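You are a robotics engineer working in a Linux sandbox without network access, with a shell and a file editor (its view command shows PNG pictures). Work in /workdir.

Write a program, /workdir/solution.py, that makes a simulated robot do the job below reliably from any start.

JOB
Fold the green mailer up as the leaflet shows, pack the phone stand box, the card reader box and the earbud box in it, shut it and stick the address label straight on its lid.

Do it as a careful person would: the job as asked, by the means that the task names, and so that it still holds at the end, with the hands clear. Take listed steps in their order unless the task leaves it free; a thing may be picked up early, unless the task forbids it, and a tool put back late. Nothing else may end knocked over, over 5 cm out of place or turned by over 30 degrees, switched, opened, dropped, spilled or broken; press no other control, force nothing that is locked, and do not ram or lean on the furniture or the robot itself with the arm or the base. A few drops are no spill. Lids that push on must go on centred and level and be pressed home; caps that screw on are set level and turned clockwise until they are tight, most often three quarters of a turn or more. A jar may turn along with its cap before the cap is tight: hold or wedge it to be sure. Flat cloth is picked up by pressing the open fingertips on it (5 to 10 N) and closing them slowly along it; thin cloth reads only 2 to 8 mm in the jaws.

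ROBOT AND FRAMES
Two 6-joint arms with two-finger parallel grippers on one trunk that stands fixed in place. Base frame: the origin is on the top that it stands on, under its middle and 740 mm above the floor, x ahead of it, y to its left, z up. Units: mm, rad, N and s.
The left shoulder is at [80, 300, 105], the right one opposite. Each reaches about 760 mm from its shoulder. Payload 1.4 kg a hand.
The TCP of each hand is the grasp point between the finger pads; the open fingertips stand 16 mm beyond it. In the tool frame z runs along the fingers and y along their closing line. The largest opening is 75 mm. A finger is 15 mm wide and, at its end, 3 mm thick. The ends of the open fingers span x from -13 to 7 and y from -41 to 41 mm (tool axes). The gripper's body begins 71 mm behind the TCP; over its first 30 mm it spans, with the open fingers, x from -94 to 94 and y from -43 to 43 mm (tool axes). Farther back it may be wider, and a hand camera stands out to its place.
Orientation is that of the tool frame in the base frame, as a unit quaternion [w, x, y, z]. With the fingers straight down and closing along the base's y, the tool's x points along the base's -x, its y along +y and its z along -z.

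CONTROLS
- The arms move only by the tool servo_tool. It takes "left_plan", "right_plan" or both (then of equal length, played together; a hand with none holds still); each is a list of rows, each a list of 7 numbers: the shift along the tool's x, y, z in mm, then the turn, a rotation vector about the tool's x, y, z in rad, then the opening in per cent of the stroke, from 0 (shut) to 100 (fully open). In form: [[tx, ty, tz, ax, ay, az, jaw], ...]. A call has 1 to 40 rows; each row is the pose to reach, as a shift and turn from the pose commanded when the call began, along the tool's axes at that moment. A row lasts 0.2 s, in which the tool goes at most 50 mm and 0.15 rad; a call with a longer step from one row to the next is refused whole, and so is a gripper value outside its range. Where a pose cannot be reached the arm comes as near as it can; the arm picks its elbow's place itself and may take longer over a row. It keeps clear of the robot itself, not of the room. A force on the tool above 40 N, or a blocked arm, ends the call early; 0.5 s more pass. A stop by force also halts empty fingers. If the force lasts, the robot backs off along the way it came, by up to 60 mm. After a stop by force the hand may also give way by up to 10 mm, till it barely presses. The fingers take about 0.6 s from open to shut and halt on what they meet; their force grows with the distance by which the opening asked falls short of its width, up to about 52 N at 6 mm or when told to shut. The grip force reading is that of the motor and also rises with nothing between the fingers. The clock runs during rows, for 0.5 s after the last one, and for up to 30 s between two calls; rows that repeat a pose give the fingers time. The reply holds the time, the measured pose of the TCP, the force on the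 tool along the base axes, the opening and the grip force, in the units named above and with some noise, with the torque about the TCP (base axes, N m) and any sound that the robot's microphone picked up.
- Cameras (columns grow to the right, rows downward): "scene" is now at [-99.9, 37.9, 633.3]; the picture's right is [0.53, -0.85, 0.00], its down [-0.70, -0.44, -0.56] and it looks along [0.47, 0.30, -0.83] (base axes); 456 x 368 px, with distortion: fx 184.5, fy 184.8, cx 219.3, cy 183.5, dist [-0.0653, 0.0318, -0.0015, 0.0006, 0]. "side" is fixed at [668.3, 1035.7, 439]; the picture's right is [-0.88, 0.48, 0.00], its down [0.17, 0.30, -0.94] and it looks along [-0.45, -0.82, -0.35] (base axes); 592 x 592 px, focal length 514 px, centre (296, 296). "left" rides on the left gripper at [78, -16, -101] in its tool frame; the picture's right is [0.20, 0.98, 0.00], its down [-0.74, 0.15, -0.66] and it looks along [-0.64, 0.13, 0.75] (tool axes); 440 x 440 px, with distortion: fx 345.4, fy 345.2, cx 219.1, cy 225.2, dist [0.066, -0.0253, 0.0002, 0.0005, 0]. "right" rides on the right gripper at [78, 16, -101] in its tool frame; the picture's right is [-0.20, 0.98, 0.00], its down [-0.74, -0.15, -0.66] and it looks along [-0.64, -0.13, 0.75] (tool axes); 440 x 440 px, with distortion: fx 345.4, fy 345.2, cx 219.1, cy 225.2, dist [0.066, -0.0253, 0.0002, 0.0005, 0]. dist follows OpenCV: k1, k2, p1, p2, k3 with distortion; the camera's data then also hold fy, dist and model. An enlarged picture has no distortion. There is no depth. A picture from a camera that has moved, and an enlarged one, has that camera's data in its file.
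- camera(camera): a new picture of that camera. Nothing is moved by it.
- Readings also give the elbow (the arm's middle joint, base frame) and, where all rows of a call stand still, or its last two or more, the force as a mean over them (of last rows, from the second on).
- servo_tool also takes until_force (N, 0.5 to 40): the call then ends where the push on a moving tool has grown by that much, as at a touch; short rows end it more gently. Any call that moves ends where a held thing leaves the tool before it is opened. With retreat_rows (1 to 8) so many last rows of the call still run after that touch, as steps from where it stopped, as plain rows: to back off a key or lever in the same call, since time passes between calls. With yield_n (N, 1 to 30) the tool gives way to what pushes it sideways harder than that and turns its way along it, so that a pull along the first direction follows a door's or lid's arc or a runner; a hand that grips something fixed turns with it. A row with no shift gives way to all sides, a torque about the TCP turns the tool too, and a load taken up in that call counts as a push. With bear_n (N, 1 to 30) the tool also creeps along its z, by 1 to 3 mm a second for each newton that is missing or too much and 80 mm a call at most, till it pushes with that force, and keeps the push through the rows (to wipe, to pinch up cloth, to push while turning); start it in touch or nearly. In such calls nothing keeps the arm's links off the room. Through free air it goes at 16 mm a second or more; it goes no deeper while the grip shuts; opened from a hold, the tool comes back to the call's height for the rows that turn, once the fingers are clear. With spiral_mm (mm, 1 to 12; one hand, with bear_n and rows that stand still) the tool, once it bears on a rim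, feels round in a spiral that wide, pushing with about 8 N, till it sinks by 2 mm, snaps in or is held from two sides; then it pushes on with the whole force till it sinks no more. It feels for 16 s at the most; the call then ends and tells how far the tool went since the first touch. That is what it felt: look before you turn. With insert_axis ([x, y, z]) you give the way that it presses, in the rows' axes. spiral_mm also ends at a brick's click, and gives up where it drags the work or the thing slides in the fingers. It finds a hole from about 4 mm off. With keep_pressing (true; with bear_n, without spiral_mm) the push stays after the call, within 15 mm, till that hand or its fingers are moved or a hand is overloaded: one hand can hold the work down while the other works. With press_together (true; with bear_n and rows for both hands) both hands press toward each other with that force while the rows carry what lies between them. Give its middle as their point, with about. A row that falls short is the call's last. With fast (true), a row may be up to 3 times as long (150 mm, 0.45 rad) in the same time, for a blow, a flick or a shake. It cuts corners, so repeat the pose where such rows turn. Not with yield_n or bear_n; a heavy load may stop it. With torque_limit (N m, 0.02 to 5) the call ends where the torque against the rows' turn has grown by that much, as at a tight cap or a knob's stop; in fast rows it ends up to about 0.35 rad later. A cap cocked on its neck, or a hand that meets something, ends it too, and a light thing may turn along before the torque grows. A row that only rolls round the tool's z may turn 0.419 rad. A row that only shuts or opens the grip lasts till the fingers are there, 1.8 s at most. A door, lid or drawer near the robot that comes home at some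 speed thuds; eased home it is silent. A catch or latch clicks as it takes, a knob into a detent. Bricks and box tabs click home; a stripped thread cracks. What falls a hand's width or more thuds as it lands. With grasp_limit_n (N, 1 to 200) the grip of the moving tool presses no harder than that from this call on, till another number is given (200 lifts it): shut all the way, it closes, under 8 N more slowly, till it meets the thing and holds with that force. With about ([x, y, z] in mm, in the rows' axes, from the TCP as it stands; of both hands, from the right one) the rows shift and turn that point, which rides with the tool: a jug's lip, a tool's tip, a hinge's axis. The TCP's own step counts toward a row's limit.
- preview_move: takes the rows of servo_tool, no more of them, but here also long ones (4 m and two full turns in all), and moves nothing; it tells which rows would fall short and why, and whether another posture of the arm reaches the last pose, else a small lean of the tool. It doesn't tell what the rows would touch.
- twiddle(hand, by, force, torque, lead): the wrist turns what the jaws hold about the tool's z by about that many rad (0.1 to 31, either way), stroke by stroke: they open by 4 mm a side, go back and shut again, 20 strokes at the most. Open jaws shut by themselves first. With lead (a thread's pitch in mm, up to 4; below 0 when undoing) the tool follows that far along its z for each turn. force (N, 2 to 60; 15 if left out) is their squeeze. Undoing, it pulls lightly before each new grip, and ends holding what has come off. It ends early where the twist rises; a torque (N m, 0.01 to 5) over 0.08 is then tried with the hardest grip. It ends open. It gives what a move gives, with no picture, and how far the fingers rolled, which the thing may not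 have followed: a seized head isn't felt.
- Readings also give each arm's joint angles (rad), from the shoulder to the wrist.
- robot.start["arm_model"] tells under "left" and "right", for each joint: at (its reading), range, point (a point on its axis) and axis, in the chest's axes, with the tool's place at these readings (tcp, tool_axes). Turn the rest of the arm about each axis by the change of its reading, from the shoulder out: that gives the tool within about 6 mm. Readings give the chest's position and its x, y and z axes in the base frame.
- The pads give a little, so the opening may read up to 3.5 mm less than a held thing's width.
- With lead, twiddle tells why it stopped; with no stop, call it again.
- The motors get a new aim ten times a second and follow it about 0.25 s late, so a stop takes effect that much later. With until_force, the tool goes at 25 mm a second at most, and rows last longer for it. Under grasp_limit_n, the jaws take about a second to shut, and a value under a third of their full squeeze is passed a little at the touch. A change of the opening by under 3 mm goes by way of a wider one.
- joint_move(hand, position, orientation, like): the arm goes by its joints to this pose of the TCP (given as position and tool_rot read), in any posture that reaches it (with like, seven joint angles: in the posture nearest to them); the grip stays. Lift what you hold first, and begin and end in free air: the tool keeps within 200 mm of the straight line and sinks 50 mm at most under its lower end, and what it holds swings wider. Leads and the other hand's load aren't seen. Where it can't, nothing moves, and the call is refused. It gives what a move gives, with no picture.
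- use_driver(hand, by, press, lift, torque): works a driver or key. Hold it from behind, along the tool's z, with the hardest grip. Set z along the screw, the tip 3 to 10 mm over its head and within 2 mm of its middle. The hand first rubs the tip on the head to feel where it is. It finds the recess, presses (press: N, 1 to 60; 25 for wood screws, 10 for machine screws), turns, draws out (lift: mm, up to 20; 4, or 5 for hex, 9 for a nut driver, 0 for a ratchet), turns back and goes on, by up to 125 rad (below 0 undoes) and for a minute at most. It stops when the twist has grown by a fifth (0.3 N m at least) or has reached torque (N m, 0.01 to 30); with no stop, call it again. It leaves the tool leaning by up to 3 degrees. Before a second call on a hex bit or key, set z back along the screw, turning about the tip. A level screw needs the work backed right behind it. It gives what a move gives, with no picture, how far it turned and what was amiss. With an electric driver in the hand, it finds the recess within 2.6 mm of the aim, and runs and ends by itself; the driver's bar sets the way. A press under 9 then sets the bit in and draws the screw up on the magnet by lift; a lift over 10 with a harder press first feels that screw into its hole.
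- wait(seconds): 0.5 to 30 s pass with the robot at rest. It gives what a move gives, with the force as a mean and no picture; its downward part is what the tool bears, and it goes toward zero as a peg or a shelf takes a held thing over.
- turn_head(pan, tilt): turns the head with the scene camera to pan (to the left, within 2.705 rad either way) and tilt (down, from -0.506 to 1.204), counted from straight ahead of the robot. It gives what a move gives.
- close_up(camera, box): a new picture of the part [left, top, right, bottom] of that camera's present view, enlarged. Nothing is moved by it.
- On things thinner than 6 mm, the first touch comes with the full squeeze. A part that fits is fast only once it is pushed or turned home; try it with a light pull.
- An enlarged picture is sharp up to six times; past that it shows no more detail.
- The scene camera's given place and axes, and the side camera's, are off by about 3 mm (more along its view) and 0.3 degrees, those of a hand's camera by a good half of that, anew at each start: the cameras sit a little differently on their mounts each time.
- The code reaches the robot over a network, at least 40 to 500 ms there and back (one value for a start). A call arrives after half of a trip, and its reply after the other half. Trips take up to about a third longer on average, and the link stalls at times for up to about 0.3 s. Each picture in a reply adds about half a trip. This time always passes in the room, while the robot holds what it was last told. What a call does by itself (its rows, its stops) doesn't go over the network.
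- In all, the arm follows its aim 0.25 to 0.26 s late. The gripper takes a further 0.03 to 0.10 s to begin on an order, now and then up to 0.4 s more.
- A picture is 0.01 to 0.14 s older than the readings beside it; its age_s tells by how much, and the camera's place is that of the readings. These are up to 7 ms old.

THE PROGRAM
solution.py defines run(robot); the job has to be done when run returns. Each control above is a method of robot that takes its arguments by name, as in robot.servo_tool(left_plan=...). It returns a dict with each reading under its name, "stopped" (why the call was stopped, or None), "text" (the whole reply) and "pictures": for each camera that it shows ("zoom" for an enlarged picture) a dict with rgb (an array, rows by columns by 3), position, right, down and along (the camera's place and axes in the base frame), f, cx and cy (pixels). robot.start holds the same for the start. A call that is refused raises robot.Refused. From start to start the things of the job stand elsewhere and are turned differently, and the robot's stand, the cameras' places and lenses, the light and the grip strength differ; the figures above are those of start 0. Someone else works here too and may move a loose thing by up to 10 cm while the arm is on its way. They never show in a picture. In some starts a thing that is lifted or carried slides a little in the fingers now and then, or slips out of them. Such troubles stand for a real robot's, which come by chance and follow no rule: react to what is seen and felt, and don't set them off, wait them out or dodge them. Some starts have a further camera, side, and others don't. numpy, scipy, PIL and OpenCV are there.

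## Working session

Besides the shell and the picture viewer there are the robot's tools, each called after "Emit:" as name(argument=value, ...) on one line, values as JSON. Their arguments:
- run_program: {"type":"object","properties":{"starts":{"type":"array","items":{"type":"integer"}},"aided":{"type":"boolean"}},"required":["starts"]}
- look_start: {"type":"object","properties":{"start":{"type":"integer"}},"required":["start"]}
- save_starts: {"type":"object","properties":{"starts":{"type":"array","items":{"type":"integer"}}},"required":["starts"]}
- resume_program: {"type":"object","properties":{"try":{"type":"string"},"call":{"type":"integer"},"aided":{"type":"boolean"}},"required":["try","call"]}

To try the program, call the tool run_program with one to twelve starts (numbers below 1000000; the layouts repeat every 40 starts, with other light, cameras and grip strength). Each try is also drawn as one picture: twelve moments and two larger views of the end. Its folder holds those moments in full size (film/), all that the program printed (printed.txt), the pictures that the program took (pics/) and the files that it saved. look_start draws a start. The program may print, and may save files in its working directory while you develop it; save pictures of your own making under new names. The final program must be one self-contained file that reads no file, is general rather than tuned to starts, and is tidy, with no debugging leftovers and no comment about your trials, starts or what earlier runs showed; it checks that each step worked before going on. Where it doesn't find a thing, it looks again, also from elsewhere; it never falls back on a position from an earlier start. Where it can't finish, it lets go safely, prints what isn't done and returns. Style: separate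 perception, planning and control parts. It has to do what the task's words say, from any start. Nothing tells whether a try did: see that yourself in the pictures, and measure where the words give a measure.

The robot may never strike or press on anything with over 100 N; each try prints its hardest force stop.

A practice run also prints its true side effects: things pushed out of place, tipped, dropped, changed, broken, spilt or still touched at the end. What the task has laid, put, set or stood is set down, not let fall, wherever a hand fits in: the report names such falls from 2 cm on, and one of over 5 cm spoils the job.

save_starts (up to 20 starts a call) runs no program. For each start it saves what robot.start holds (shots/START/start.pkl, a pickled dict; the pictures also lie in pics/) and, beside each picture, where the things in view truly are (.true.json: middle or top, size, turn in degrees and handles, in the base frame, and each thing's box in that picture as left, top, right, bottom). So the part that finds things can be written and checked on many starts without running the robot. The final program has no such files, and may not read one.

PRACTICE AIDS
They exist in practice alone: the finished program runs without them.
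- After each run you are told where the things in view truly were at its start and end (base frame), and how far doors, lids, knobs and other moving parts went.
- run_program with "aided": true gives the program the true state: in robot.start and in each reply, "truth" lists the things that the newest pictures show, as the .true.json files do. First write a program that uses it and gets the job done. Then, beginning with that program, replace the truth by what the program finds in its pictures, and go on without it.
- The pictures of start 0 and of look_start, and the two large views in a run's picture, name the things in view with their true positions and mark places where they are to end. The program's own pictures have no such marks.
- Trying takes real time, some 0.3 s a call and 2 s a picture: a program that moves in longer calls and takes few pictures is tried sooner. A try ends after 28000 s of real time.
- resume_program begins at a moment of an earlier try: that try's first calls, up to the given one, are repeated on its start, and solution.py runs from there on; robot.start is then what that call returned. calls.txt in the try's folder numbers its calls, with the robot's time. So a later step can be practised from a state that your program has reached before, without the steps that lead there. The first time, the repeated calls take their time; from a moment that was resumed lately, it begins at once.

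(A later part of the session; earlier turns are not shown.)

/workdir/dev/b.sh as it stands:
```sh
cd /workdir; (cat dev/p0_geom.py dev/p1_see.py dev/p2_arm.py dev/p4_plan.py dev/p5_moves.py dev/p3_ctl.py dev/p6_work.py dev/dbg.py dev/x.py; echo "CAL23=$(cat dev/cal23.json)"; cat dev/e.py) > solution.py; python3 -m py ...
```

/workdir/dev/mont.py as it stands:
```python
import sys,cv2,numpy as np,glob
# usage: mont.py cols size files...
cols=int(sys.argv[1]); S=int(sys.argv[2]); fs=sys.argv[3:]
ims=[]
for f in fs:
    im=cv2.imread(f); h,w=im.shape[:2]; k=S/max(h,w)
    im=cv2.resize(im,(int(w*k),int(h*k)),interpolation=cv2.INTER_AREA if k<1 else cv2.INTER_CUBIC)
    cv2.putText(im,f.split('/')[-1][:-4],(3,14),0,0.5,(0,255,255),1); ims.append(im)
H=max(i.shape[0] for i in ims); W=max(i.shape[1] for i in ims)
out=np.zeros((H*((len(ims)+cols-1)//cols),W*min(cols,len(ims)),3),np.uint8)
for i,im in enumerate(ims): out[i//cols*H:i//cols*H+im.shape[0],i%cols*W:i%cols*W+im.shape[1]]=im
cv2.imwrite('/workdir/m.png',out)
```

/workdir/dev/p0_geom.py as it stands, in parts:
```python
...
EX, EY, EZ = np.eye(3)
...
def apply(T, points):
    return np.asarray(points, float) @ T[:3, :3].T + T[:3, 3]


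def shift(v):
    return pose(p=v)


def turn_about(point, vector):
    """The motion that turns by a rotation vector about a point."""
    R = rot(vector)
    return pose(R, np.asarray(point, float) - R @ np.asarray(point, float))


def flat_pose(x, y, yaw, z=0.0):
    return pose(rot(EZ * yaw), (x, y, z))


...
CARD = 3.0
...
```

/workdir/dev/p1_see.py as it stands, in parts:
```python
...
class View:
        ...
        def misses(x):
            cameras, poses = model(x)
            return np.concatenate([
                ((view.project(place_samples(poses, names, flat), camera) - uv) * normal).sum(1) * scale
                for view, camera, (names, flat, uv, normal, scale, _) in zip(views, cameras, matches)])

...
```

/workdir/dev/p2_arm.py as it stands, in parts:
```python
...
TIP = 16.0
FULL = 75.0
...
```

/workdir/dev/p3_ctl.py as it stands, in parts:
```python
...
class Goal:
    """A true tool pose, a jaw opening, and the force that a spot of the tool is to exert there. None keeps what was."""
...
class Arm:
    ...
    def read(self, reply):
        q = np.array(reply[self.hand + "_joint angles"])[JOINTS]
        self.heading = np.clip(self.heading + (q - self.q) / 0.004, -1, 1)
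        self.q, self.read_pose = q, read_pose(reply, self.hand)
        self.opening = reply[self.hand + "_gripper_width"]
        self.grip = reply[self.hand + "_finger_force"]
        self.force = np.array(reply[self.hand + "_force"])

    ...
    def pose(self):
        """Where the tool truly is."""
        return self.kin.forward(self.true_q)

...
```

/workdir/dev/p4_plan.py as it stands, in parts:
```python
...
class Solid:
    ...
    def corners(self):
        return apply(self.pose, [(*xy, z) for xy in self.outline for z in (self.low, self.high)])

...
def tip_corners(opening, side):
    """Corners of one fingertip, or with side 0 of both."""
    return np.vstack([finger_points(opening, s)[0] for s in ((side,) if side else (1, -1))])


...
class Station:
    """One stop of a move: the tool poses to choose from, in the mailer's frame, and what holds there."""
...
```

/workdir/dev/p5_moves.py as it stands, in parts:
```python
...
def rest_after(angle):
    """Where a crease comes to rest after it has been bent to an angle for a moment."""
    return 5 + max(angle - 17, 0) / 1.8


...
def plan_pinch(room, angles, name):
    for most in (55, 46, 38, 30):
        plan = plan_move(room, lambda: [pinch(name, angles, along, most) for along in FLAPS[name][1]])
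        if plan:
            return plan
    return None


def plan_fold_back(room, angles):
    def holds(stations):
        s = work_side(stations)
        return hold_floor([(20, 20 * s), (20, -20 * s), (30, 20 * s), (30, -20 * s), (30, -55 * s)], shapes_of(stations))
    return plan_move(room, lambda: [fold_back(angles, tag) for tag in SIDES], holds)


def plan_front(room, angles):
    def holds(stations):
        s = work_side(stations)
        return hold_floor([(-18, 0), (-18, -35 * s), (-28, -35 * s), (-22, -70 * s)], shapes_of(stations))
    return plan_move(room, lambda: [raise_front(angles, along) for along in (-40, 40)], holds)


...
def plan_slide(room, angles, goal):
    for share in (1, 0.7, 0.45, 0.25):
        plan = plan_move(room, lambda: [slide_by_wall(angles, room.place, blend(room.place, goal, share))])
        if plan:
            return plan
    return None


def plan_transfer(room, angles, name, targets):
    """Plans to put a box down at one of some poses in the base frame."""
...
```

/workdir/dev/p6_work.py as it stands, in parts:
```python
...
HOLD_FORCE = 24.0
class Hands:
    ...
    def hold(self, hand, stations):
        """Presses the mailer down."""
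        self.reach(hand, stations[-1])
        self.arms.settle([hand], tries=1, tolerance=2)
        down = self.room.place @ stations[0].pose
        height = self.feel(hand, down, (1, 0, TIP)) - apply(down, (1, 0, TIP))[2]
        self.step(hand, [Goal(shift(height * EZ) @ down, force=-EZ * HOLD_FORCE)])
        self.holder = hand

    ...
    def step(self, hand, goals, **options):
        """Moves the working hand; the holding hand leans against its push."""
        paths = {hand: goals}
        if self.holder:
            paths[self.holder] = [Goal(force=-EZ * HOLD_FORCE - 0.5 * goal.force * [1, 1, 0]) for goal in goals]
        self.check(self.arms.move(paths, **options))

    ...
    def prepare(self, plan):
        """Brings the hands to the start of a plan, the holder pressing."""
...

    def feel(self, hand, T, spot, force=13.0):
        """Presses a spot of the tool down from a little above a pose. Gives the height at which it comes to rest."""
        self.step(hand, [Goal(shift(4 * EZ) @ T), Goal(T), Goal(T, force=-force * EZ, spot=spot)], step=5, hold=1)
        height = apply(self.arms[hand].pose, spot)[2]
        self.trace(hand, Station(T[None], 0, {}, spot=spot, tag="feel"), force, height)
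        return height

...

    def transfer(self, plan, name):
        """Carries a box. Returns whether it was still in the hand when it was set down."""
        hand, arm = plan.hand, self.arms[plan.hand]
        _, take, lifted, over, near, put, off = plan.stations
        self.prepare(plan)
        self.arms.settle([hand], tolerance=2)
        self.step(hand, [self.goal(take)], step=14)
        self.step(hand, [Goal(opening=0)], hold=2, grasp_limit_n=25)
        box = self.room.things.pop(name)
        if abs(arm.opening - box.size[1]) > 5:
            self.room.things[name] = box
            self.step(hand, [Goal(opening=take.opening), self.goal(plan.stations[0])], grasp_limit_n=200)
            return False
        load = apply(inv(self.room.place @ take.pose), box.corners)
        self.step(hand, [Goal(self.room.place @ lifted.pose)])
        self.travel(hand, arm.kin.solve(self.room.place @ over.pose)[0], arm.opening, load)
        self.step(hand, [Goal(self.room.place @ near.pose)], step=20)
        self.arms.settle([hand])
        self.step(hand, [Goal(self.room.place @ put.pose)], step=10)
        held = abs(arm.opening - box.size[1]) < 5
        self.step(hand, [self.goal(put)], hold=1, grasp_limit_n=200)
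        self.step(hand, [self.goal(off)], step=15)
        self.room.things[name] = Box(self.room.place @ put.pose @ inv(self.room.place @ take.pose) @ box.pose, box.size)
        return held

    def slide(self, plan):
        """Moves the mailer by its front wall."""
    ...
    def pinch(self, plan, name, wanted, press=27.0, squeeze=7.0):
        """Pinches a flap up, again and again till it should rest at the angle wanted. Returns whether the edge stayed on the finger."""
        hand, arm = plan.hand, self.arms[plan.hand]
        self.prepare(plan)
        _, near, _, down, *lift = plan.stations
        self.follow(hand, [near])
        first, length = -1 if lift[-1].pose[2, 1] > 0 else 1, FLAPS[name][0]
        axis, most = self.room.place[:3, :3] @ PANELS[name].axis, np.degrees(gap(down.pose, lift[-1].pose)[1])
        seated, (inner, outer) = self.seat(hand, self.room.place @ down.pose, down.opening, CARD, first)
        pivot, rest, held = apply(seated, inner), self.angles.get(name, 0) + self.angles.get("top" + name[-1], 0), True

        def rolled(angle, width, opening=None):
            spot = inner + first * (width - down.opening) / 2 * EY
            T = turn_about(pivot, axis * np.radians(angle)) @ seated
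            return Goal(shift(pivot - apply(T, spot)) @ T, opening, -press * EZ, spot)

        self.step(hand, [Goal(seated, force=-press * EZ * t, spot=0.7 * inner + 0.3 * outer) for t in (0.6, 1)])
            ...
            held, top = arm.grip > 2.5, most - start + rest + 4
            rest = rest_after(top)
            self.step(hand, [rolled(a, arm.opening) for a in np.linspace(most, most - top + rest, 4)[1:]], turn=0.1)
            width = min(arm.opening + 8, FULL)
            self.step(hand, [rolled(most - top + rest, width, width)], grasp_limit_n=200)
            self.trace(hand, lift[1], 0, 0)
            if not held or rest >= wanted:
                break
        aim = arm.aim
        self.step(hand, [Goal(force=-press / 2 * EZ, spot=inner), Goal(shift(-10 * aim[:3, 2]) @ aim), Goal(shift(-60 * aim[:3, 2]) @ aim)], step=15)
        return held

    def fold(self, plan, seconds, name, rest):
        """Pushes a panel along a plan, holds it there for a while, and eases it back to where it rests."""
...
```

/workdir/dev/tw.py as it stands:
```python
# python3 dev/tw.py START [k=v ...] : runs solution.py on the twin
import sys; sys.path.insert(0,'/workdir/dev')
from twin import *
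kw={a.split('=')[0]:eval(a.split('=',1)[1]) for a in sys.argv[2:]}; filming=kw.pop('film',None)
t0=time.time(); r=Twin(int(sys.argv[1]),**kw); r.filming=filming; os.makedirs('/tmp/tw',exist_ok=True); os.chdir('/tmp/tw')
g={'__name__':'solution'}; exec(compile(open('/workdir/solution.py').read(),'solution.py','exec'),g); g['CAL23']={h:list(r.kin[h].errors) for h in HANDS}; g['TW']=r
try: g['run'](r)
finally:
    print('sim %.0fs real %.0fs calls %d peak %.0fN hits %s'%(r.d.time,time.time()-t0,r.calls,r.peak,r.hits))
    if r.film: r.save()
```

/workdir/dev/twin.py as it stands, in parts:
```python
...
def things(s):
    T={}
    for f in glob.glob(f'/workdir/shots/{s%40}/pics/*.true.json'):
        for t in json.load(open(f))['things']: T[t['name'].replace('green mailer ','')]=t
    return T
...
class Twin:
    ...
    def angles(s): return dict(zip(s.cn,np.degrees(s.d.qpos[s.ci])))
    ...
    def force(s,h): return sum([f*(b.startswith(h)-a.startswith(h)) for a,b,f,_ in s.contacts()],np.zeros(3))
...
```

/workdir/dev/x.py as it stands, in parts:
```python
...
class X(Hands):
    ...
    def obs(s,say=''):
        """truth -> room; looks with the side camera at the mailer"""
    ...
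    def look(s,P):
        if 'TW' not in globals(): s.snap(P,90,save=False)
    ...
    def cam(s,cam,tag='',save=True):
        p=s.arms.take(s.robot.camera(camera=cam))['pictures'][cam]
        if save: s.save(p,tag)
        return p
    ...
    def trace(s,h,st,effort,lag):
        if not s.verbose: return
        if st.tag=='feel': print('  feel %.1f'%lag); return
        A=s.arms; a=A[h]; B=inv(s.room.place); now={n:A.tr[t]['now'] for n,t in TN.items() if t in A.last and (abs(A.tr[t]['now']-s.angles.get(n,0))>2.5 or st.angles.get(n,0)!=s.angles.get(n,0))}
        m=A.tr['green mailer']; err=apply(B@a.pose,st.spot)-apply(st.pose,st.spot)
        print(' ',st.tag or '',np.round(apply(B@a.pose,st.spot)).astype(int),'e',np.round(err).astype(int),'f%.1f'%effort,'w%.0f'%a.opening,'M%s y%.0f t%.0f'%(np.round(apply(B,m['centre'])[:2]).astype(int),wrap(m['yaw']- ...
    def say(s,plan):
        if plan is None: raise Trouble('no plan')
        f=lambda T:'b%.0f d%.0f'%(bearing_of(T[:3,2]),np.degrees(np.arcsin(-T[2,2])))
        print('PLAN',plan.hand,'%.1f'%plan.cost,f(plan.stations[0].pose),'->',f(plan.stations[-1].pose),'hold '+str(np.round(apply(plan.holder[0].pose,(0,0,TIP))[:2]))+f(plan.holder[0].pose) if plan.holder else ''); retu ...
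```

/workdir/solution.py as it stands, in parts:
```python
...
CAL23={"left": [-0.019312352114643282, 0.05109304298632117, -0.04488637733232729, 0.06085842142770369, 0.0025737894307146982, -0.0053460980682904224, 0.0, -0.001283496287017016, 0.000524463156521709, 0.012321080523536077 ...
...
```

View /workdir/m.png

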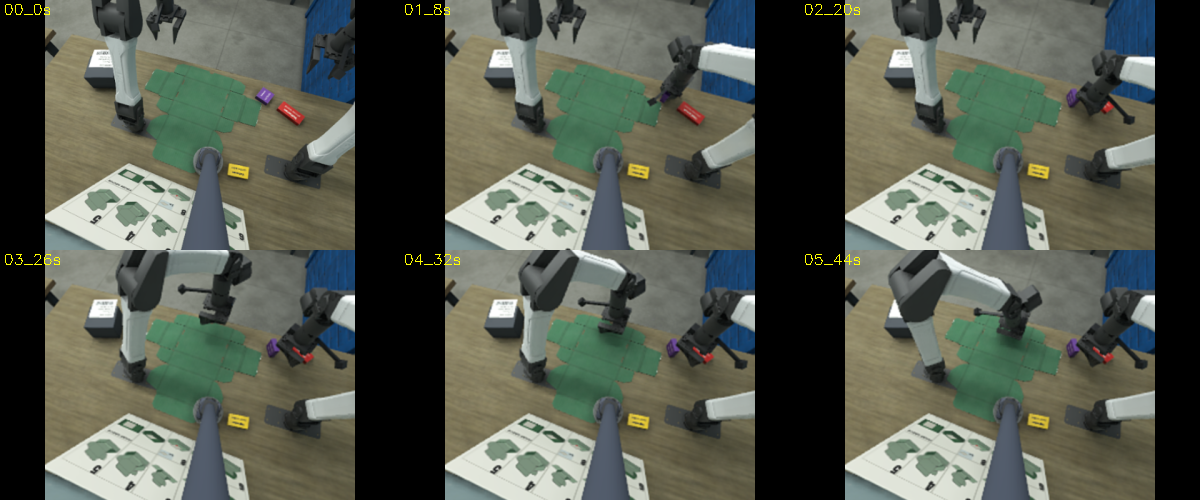

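```bash
cd /workdir; python3 - <<'E'
s=open('dev/p6_work.py').read()
a=s.index("    def feel("); b=s.index("    def transfer(")
s=s[:a]+'''    def press(self, hand, T, force, spot=(1, 0, TIP)):
        """Sets the tool down at about a pose and presses there. Gives the pose at the height that it was found."""
        self.step(hand, [Goal(shift(4 * EZ) @ T), Goal(shift(-5 * EZ) @ T)], step=4, hold=1)
        height = (apply(self.arms[hand].pose, spot) - apply(T, spot))[2]
        self.trace(hand, Station(T[None], 0, {}, spot=spot, tag="feel"), force, height)
        T = shift(height * EZ) @ T
        self.step(hand, [Goal(T, force=-force * t * EZ, spot=spot) for t in (0.6, 1)])
        return T

'''+s[b:]
s=s.replace('''        down = self.room.place @ stations[0].pose
        height = self.feel(hand, down, (1, 0, TIP)) - apply(down, (1, 0, TIP))[2]
        self.step(hand, [Goal(shift(height * EZ) @ down, force=-EZ * HOLD_FORCE)])
''','''        self.press(hand, self.room.place @ stations[0].pose, HOLD_FORCE)
''')
a=s.index("        seated, (inner, outer) = self.seat"); b=s.index("        aim = arm.aim\n        self.step(hand, [Goal(force=-press / 2")
s=s[:a]+'''        T, corners = self.room.place @ down.pose, tip_corners(down.opening, first)
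        inner = corners[apply(T, corners)[:, 2] < apply(T, corners)[:, 2].min() + 1].mean(0)
        middle = inner * [1, 0, 1]
        seated = self.press(hand, turn_about(apply(T, inner), -axis * CARD / down.opening) @ T, press, middle)
        pivot, rest, held = apply(seated, inner), self.angles.get(name, 0) + self.angles.get("top" + name[-1], 0), True

        def rolled(angle, width, opening=None):
            spot = inner + first * (width - down.opening) / 2 * EY
            T = turn_about(pivot, axis * np.radians(angle)) @ seated
            return Goal(shift(pivot - apply(T, spot)) @ T, opening, -press * EZ, middle + (spot - middle) * min(0.2 + angle, 1))

        for _ in range(3):
            start = max(rest - 12, 0) if name == "back" else 1.0 * (rest > 8)
            width = length * np.cos(np.radians(rest - start)) + 3
            if rest > 8:
                self.step(hand, [rolled(start, arm.opening)])
            self.step(hand, [rolled(start + a, width, 0) for a in np.linspace(0, 1.2, 12)], grasp_limit_n=squeeze)
            self.trace(hand, down, 0, 0)
            width, top = arm.opening, most - start + rest + 2
            held = width > length * np.cos(np.radians(rest - start)) - 12
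            if held:
                self.step(hand, [rolled(a, width) for a in np.linspace(start + 2, most, 7)], turn=0.1, hold=8)
                self.trace(hand, lift[-1], 0, 0)
                held, rest = arm.opening > width - 12, rest_after(top)
            if held:
                self.step(hand, [rolled(a, arm.opening) for a in np.linspace(most, most - top + rest, 4)[1:]], turn=0.1)
                width = min(arm.opening + 10, FULL)
                self.step(hand, [rolled(most - top + rest, width, width)], grasp_limit_n=200)
                self.trace(hand, lift[1], 0, 0)
            if not held or rest >= wanted:
                break
'''+s[b:]
open('dev/p6_work.py','w').write(s)
s=open('dev/x.py').read()
s=s.replace("'w%.0f'%a.opening,","'w%.0f'%a.opening,'F%.0f'%a.force[2],")
open('dev/x.py','w').write(s)
E
cat > dev/e.py <<'E'
def run(robot):
    c=X(robot,CAL23,23); c.obs()
    for n,(x,y) in (('earbud box',(270,-400)),('phone stand box',(190,-500))):
      for k in range(2):
        p=c.say(plan_transfer(c.room,c.angles,n,[flat_pose(x,y,a) for a in np.arange(6)*np.pi/6]))
        b=c.room.things[n].middle; c.prepare(p)
        if 'TW' not in globals(): c.cam(p.hand,n)
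        print(n,b,c.arms.tr[n]['centre'],c.arms.tr[n]['yaw'],n in c.arms.last)
        if np.linalg.norm(b[:2]-c.arms.tr[n]['centre'][:2])>5: c.obs(); continue
        print(c.transfer(p,n),c.arms[p.hand].opening); c.look((x,y,10)); c.obs(); break
    c.look(apply(c.room.place,(100,0,0))); print(c.pinch(c.say(plan_pinch(c.room,c.angles,'front')),'front',45)); c.obs('pf')
    print(c.slide(c.say(plan_slide(c.room,c.angles,flat_pose(300,100,np.radians(8)))))); c.obs('slide')
    print(c.pinch(c.say(plan_pinch(c.room,c.angles,'back')),'back',22)); c.obs('pb')
    c.fold(c.say(plan_fold_back(c.room,c.angles)),20,'back',90); c.obs('back')
    c.fold(c.say(plan_front(c.room,c.angles)),20,'front',90); c.obs('front')
E
sh dev/b.sh; export MALLOC_TRIM_THRESHOLD_=1000000000 MALLOC_MMAP_THRESHOLD_=1000000000; time python3 dev/tw.py 23 2>&1 | tail -32 | cut -c1-120; grep -n "friction" dev/twin.py | cut -c1-220
```

```text
  feel 0.1
  down [93 49  2] e [-2  0 -1] f0.0 w68 F26 M[0 0] y-0 t0 front=2 
  lift [77 49 31] e [ 1  0 -1] f0.0 w63 F14 M[-1  0] y-0 t0 front=56 
  lift [96 48 19] e [ 7 -1  4] f0.0 w73 F26 M[-3 -1] y-0 t0 front=16 
  down [94 48  4] e [ 0 -1  1] f0.0 w58 F27 M[-3 -1] y-0 t3 front=5 
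  lift [59 48  5] e [-17  -1 -26] f0.0 w-0 F2 M[-3  0] y-0 t0 front=20 
False
OBS pf t=64 [255.8  95. ] -4.2 front=20
PLAN left 0.1 b-90 d78 -> b-90 d78 
  astride [78  0 24] e [0 0 0] f0.0 w75 F3 M[0 0] y-0 t0  
True
OBS slide t=76 [256.8  95.2] -4.2 front=17
PLAN right 0.6 b90 d74 -> b161 d33 
  near [ -94 -112   16] e [0 0 0] f0.0 w73 F2 M[0 0] y0 t0  
  feel 0.4
  down [ -93 -113    4] e [ 1 -1  0] f0.0 w65 F27 M[0 0] y-0 t0  
  lift [ -77 -114   30] e [-2 -1 -1] f0.0 w59 F25 M[ 5 -2] y-2 t3 back=49 be-=18 outer-=3 
  lift [ -93 -114   20] e [-6 -2  3] f0.0 w68 F23 M[ 2 -1] y-1 t0 back=13 fe-=3 be-=4 
True
OBS pb t=101 [258.4  94.3] -4.5 front=18 back=13 fe-=3 be-=4
sim 101s real 13s calls 54 peak 35N hits {}
Traceback (most recent call last):
  File "/workdir/dev/tw.py", line 7, in <module>
    try: g['run'](r)
         ~~~~~~~~^^^
  File "solution.py", line 1587, in run
    c.fold(c.say(plan_fold_back(c.room,c.angles)),20,'back',90); c.obs('back')
           ~~~~~^^^^^^^^^^^^^^^^^^^^^^^^^^^^^^^^^
  File "solution.py", line 1570, in say
    if plan is None: raise Trouble('no plan')
                     ^^^^^^^^^^^^^^^^^^^^^^^^
solution.Trouble: no plan
41:            K=s.kin[h]; F,pl,tu=K.chain(np.zeros(6)); tp=lambda p:apply(F,p); ct=f'contype="{2<<hi}" conaffinity="{1|8|(4>>hi)}"'; g=lambda n,x,c='.25 .25 .26':f'<geom name="{h} {n}" {x} {ct} mass="0" rgba="{c} 1" fri
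48:                kp=P['kp'][j]; b+=f'<body name="{h}{j}" gravcomp="1"><inertial pos="{S(com[j]/1000)}" mass="{[.3,1.2,1,.45,.35,.6][j]}" diaginertia=".001 .001 .001"/><joint name="{h}{j}" pos="{S(pl[j]/1000)}" axis="{S
66:            x+=f'<geom name="{n}" {mesh([(*v,z) for v in o for z in(0,3)])} mass="{area*5e-7}" contype="1" conaffinity="9" friction="{P["mu_c"]}" rgba=".3 .5 .36 1"/>'
74:            t=T[n]; s.loose.append(n); body+=f'<body name="{n}" pos="{t["centre"][0]/1000} {t["centre"][1]/1000} {sz[2]/2000}" quat="{S(Q(rot(EZ*np.radians(t["yaw"]))))}"><freejoint name="{n}"/><geom name="{n}" type="
76:<default><geom solref=".004 1" solimp=".98 .998 .001"/></default><asset>{''.join(meshes)}</asset><worldbody><geom name="table" type="plane" size="2 2 1" contype="8" conaffinity="7" friction="{P['mu_t']}" rgba=".5 .45 
81:        m.jnt_stiffness[s.cj]=P['k']*s.clen; s.cd=m.jnt_dofadr[s.cj]; m.dof_frictionloss[s.cd]=P['k']*s.clen*np.radians(P['f']); m.dof_solref[s.cd]=[.004,1]; m.dof_solimp[s.cd,:2]=.9999; s.plastic=np.zeros(len(s.cn))
real	0m14.031s
user	0m14.309s
sys	0m0.562s
```

Emit:
run_program(starts=[23], aided=true)

```text
start 23: the program crashed; ended at 102 s after 65 calls; force stops 0; side effects: none; picture: runs/036_start23/film.png
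truly, at the start (base frame, mm): green mailer middle [259.0, 95.0, 2.0], turned 86.0 degrees; phone stand box middle [284.0, -264.0, 9.0], turned 64.0 degrees; green mailer inside top [255.0, 95.0, 3.0], turned 86.0 degrees; card reader box middle [3.0, -109.0, 9.0], turned 95.0 degrees; earbud box middle [328.0, -152.0, 10.0], turned -24.0 degrees; address label middle [266.0, 519.0, 75.0], turned 106.0 degrees; green mailer right front ear middle [360.0, 216.0, 2.0], turned to -0.0 degrees (shut 90.0, open 0.0); green mailer right inner wall middle [272.0, 301.0, 2.0], turned to 0.0 degrees (shut 90.0, open 0.0); green mailer right wall top middle [270.0, 266.0, 2.0], turned to 0.0 degrees (shut 90.0, open 0.0); green mailer right outer wall middle [268.0, 230.0, 2.0], turned to 0.0 degrees (shut 90.0, open 0.0); green mailer front wall middle [352.0, 89.0, 2.0], turned to 0.0 degrees (shut 90.0, open 0.0); green mailer right back ear middle [175.0, 228.0, 2.0], turned to 0.0 degrees (shut 90.0, open 0.0); green mailer left inner wall middle [246.0, -112.0, 2.0], turned to 0.0 degrees (shut 90.0, open 0.0); label feeder middle [230.0, 509.0, 38.0], turned 106.0 degrees; green mailer left front ear middle [343.0, -38.0, 2.0], turned to -0.0 degrees (shut 90.0, open 0.0); green mailer left wall top middle [248.0, -77.0, 2.0], turned to 0.0 degrees (shut 90.0, open 0.0)
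truly, at the end (base frame, mm): green mailer middle [263.0, 98.0, 2.0], turned 87.0 degrees; phone stand box middle [176.0, -505.0, 9.0], turned -1.0 degrees; green mailer inside top [259.0, 98.0, 3.0], turned 87.0 degrees; card reader box middle [3.0, -109.0, 9.0], turned 95.0 degrees; earbud box middle [261.0, -407.0, 10.0], turned -1.0 degrees; address label middle [266.0, 519.0, 75.0], turned 106.0 degrees; green mailer left outer wall middle [255.0, -38.0, 2.0], turned to 0.0 degrees (shut 90.0, open 0.0); green mailer left wall top middle [253.0, -74.0, 2.0], turned to 0.0 degrees (shut 90.0, open 0.0); green mailer left back ear middle [163.0, -24.0, 2.0], turned to 0.0 degrees (shut 90.0, open 0.0); green mailer left inner wall middle [251.0, -109.0, 2.0], turned to -0.0 degrees (shut 90.0, open 0.0); green mailer left front ear middle [348.0, -35.0, 3.0], turned to 0.0 degrees (shut 90.0, open 0.0); green mailer back wall middle [169.0, 103.0, 2.0], turned to 0.0 degrees (shut 90.0, open 0.0); green mailer front wall middle [357.0, 92.0, 3.0], turned to 2.0 degrees (shut 90.0, open 0.0); green mailer left lid wing middle [69.0, -7.0, 2.0], turned to 0.0 degrees (shut 90.0, open 0.0); green mailer lid middle [77.0, 109.0, 2.0], turned to -0.0 degrees (shut 90.0, open 0.0); green mailer right outer wall middle [271.0, 234.0, 2.0], turned to 0.0 degrees (shut 90.0, open 0.0)
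truly, parts that move: green mailer right front ear turns from 90 (shut) to 0 (open) degrees: -0 at the start, -0 to -0 on the way, 0 at the end; green mailer right inner wall turns from 90 (shut) to 0 (open) degrees: 0 at the start, 0 to 0 on the way, -0 at the end; green mailer right wall top turns from 90 (shut) to 0 (open) degrees: 0 at the start, 0 to 0 on the way, -0 at the end; green mailer right outer wall turns from 90 (shut) to 0 (open) degrees: 0 at the start, 0 to 0.1 on the way, 0 at the end; green mailer front wall turns from 90 (shut) to 0 (open) degrees: 0 at the start, 0 to 2 on the way, 2 at the end; green mailer right back ear turns from 90 (shut) to 0 (open) degrees: 0 at the start, 0 to 0 on the way, 0 at the end; green mailer left inner wall turns from 90 (shut) to 0 (open) degrees: 0 at the start, 0 to 0 on the way, -0 at the end; green mailer left front ear turns from 90 (shut) to 0 (open) degrees: -0 at the start, -0 to -0 on the way, 0 at the end
OBS  t=0 [258.8  95.2] -4.0 
PLAN right 0.1 b0 d90 -> b0 d90 
earbud box [ 328. -152.   10.] [328.0, -152.0, 10.0] -24.0 True
True 63.8
OBS  t=0 [259.   95.1] -3.8 
PLAN right 0.1 b0 d90 -> b0 d90 
phone stand box [ 284.  -264.     8.5] [284.0, -264.0, 9.0] 64.0 True
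True 53.8
OBS  t=0 [259.   95.1] -3.8 
PLAN left 0.4 b0 d90 -> b0 d35 
  near [96 23 13] e [ 2 -1 -1] f0.0 w75 F0 M[0 0] y-0 t0  
  feel -1.7
  down [91 23  0] e [-3 -1 -3] f0.0 w68 F19 M[1 0] y-0 t0  
  lift [61 30  6] e [-16   6 -25] f0.0 w0 F-0 M[3 0] y-0 t0 front=2 
False
OBS pf t=0 [262.  95.] -3.9 front=2
PLAN left 0.1 b0 d90 -> b0 d90 
  astride [74  1 25] e [-3  1  1] f0.0 w75 F2 M[0 0] y-0 t0  
True
OBS slide t=0 [262.  95.] -3.9 front=2
PLAN right 0.7 b90 d74 -> b161 d33 
  near [ -94 -112   14] e [-1  1 -1] f0.0 w71 F-0 M[0 0] y-0 t0  
  feel 0.9
  down [ -91 -116    2] e [ 2 -4 -2] f0.0 w53 F20 M[-1  0] y-0 t0  
  lift [ -58 -110    7] e [ 17   2 -24] f0.0 w0 F6 M[1 2] y1 t0  
Traceback (most recent call last):
  File "solution.py", line 1586, in run
    print(c.pinch(c.say(plan_pinch(c.room,c.angles,'back')),'back',22)); c.obs('pb')
          ~~~~~~~^^^^^^^^^^^^^^^^^^^^^^^^^^^^^^^^^^^^^^^^^^^^^^^^^^^^^
  File "solution.py", line 1465, in pinch
    self.step(hand, [Goal(force=-press / 2 * EZ, spot=inner), Goal(shift(-10 * aim[:3, 2]) @ aim), Goal(shift(-60 * aim[:3, 2]) @ aim)], step=15)
    ~~~~~~~~~^^^^^^^^^^^^^^^^^^^^^^^^^^^^^^^^^^^^^^^^^^^^^^^^^^^^^^^^^^^^^^^^^^^^^^^^^^^^^^^^^^^^^^^^^^^^^^^^^^^^^^^^^^^^^^^^^^^^^^^^^^^^^^^^^^^^
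  File "solution.py", line 1338, in step
    self.check(self.arms.move(paths, **options))
    ~~~~~~~~~~^^^^^^^^^^^^^^^^^^^^^^^^^^^^^^^^^^
  File "solution.py", line 1294, in check
    raise Trouble(why)
<run_path>.Trouble: right hand out of reach, approached as far as the arm can: row 5 (row 5: the arm would meet the other arm; short by 6.0 mm and 0.017 rad)
```

```bash
cd /workdir
python3 dev/mont.py 3 456 shots/{1,7,19,4,36,5,13,26,39}/pics/000_scene.png
```

```text
(no output)
```

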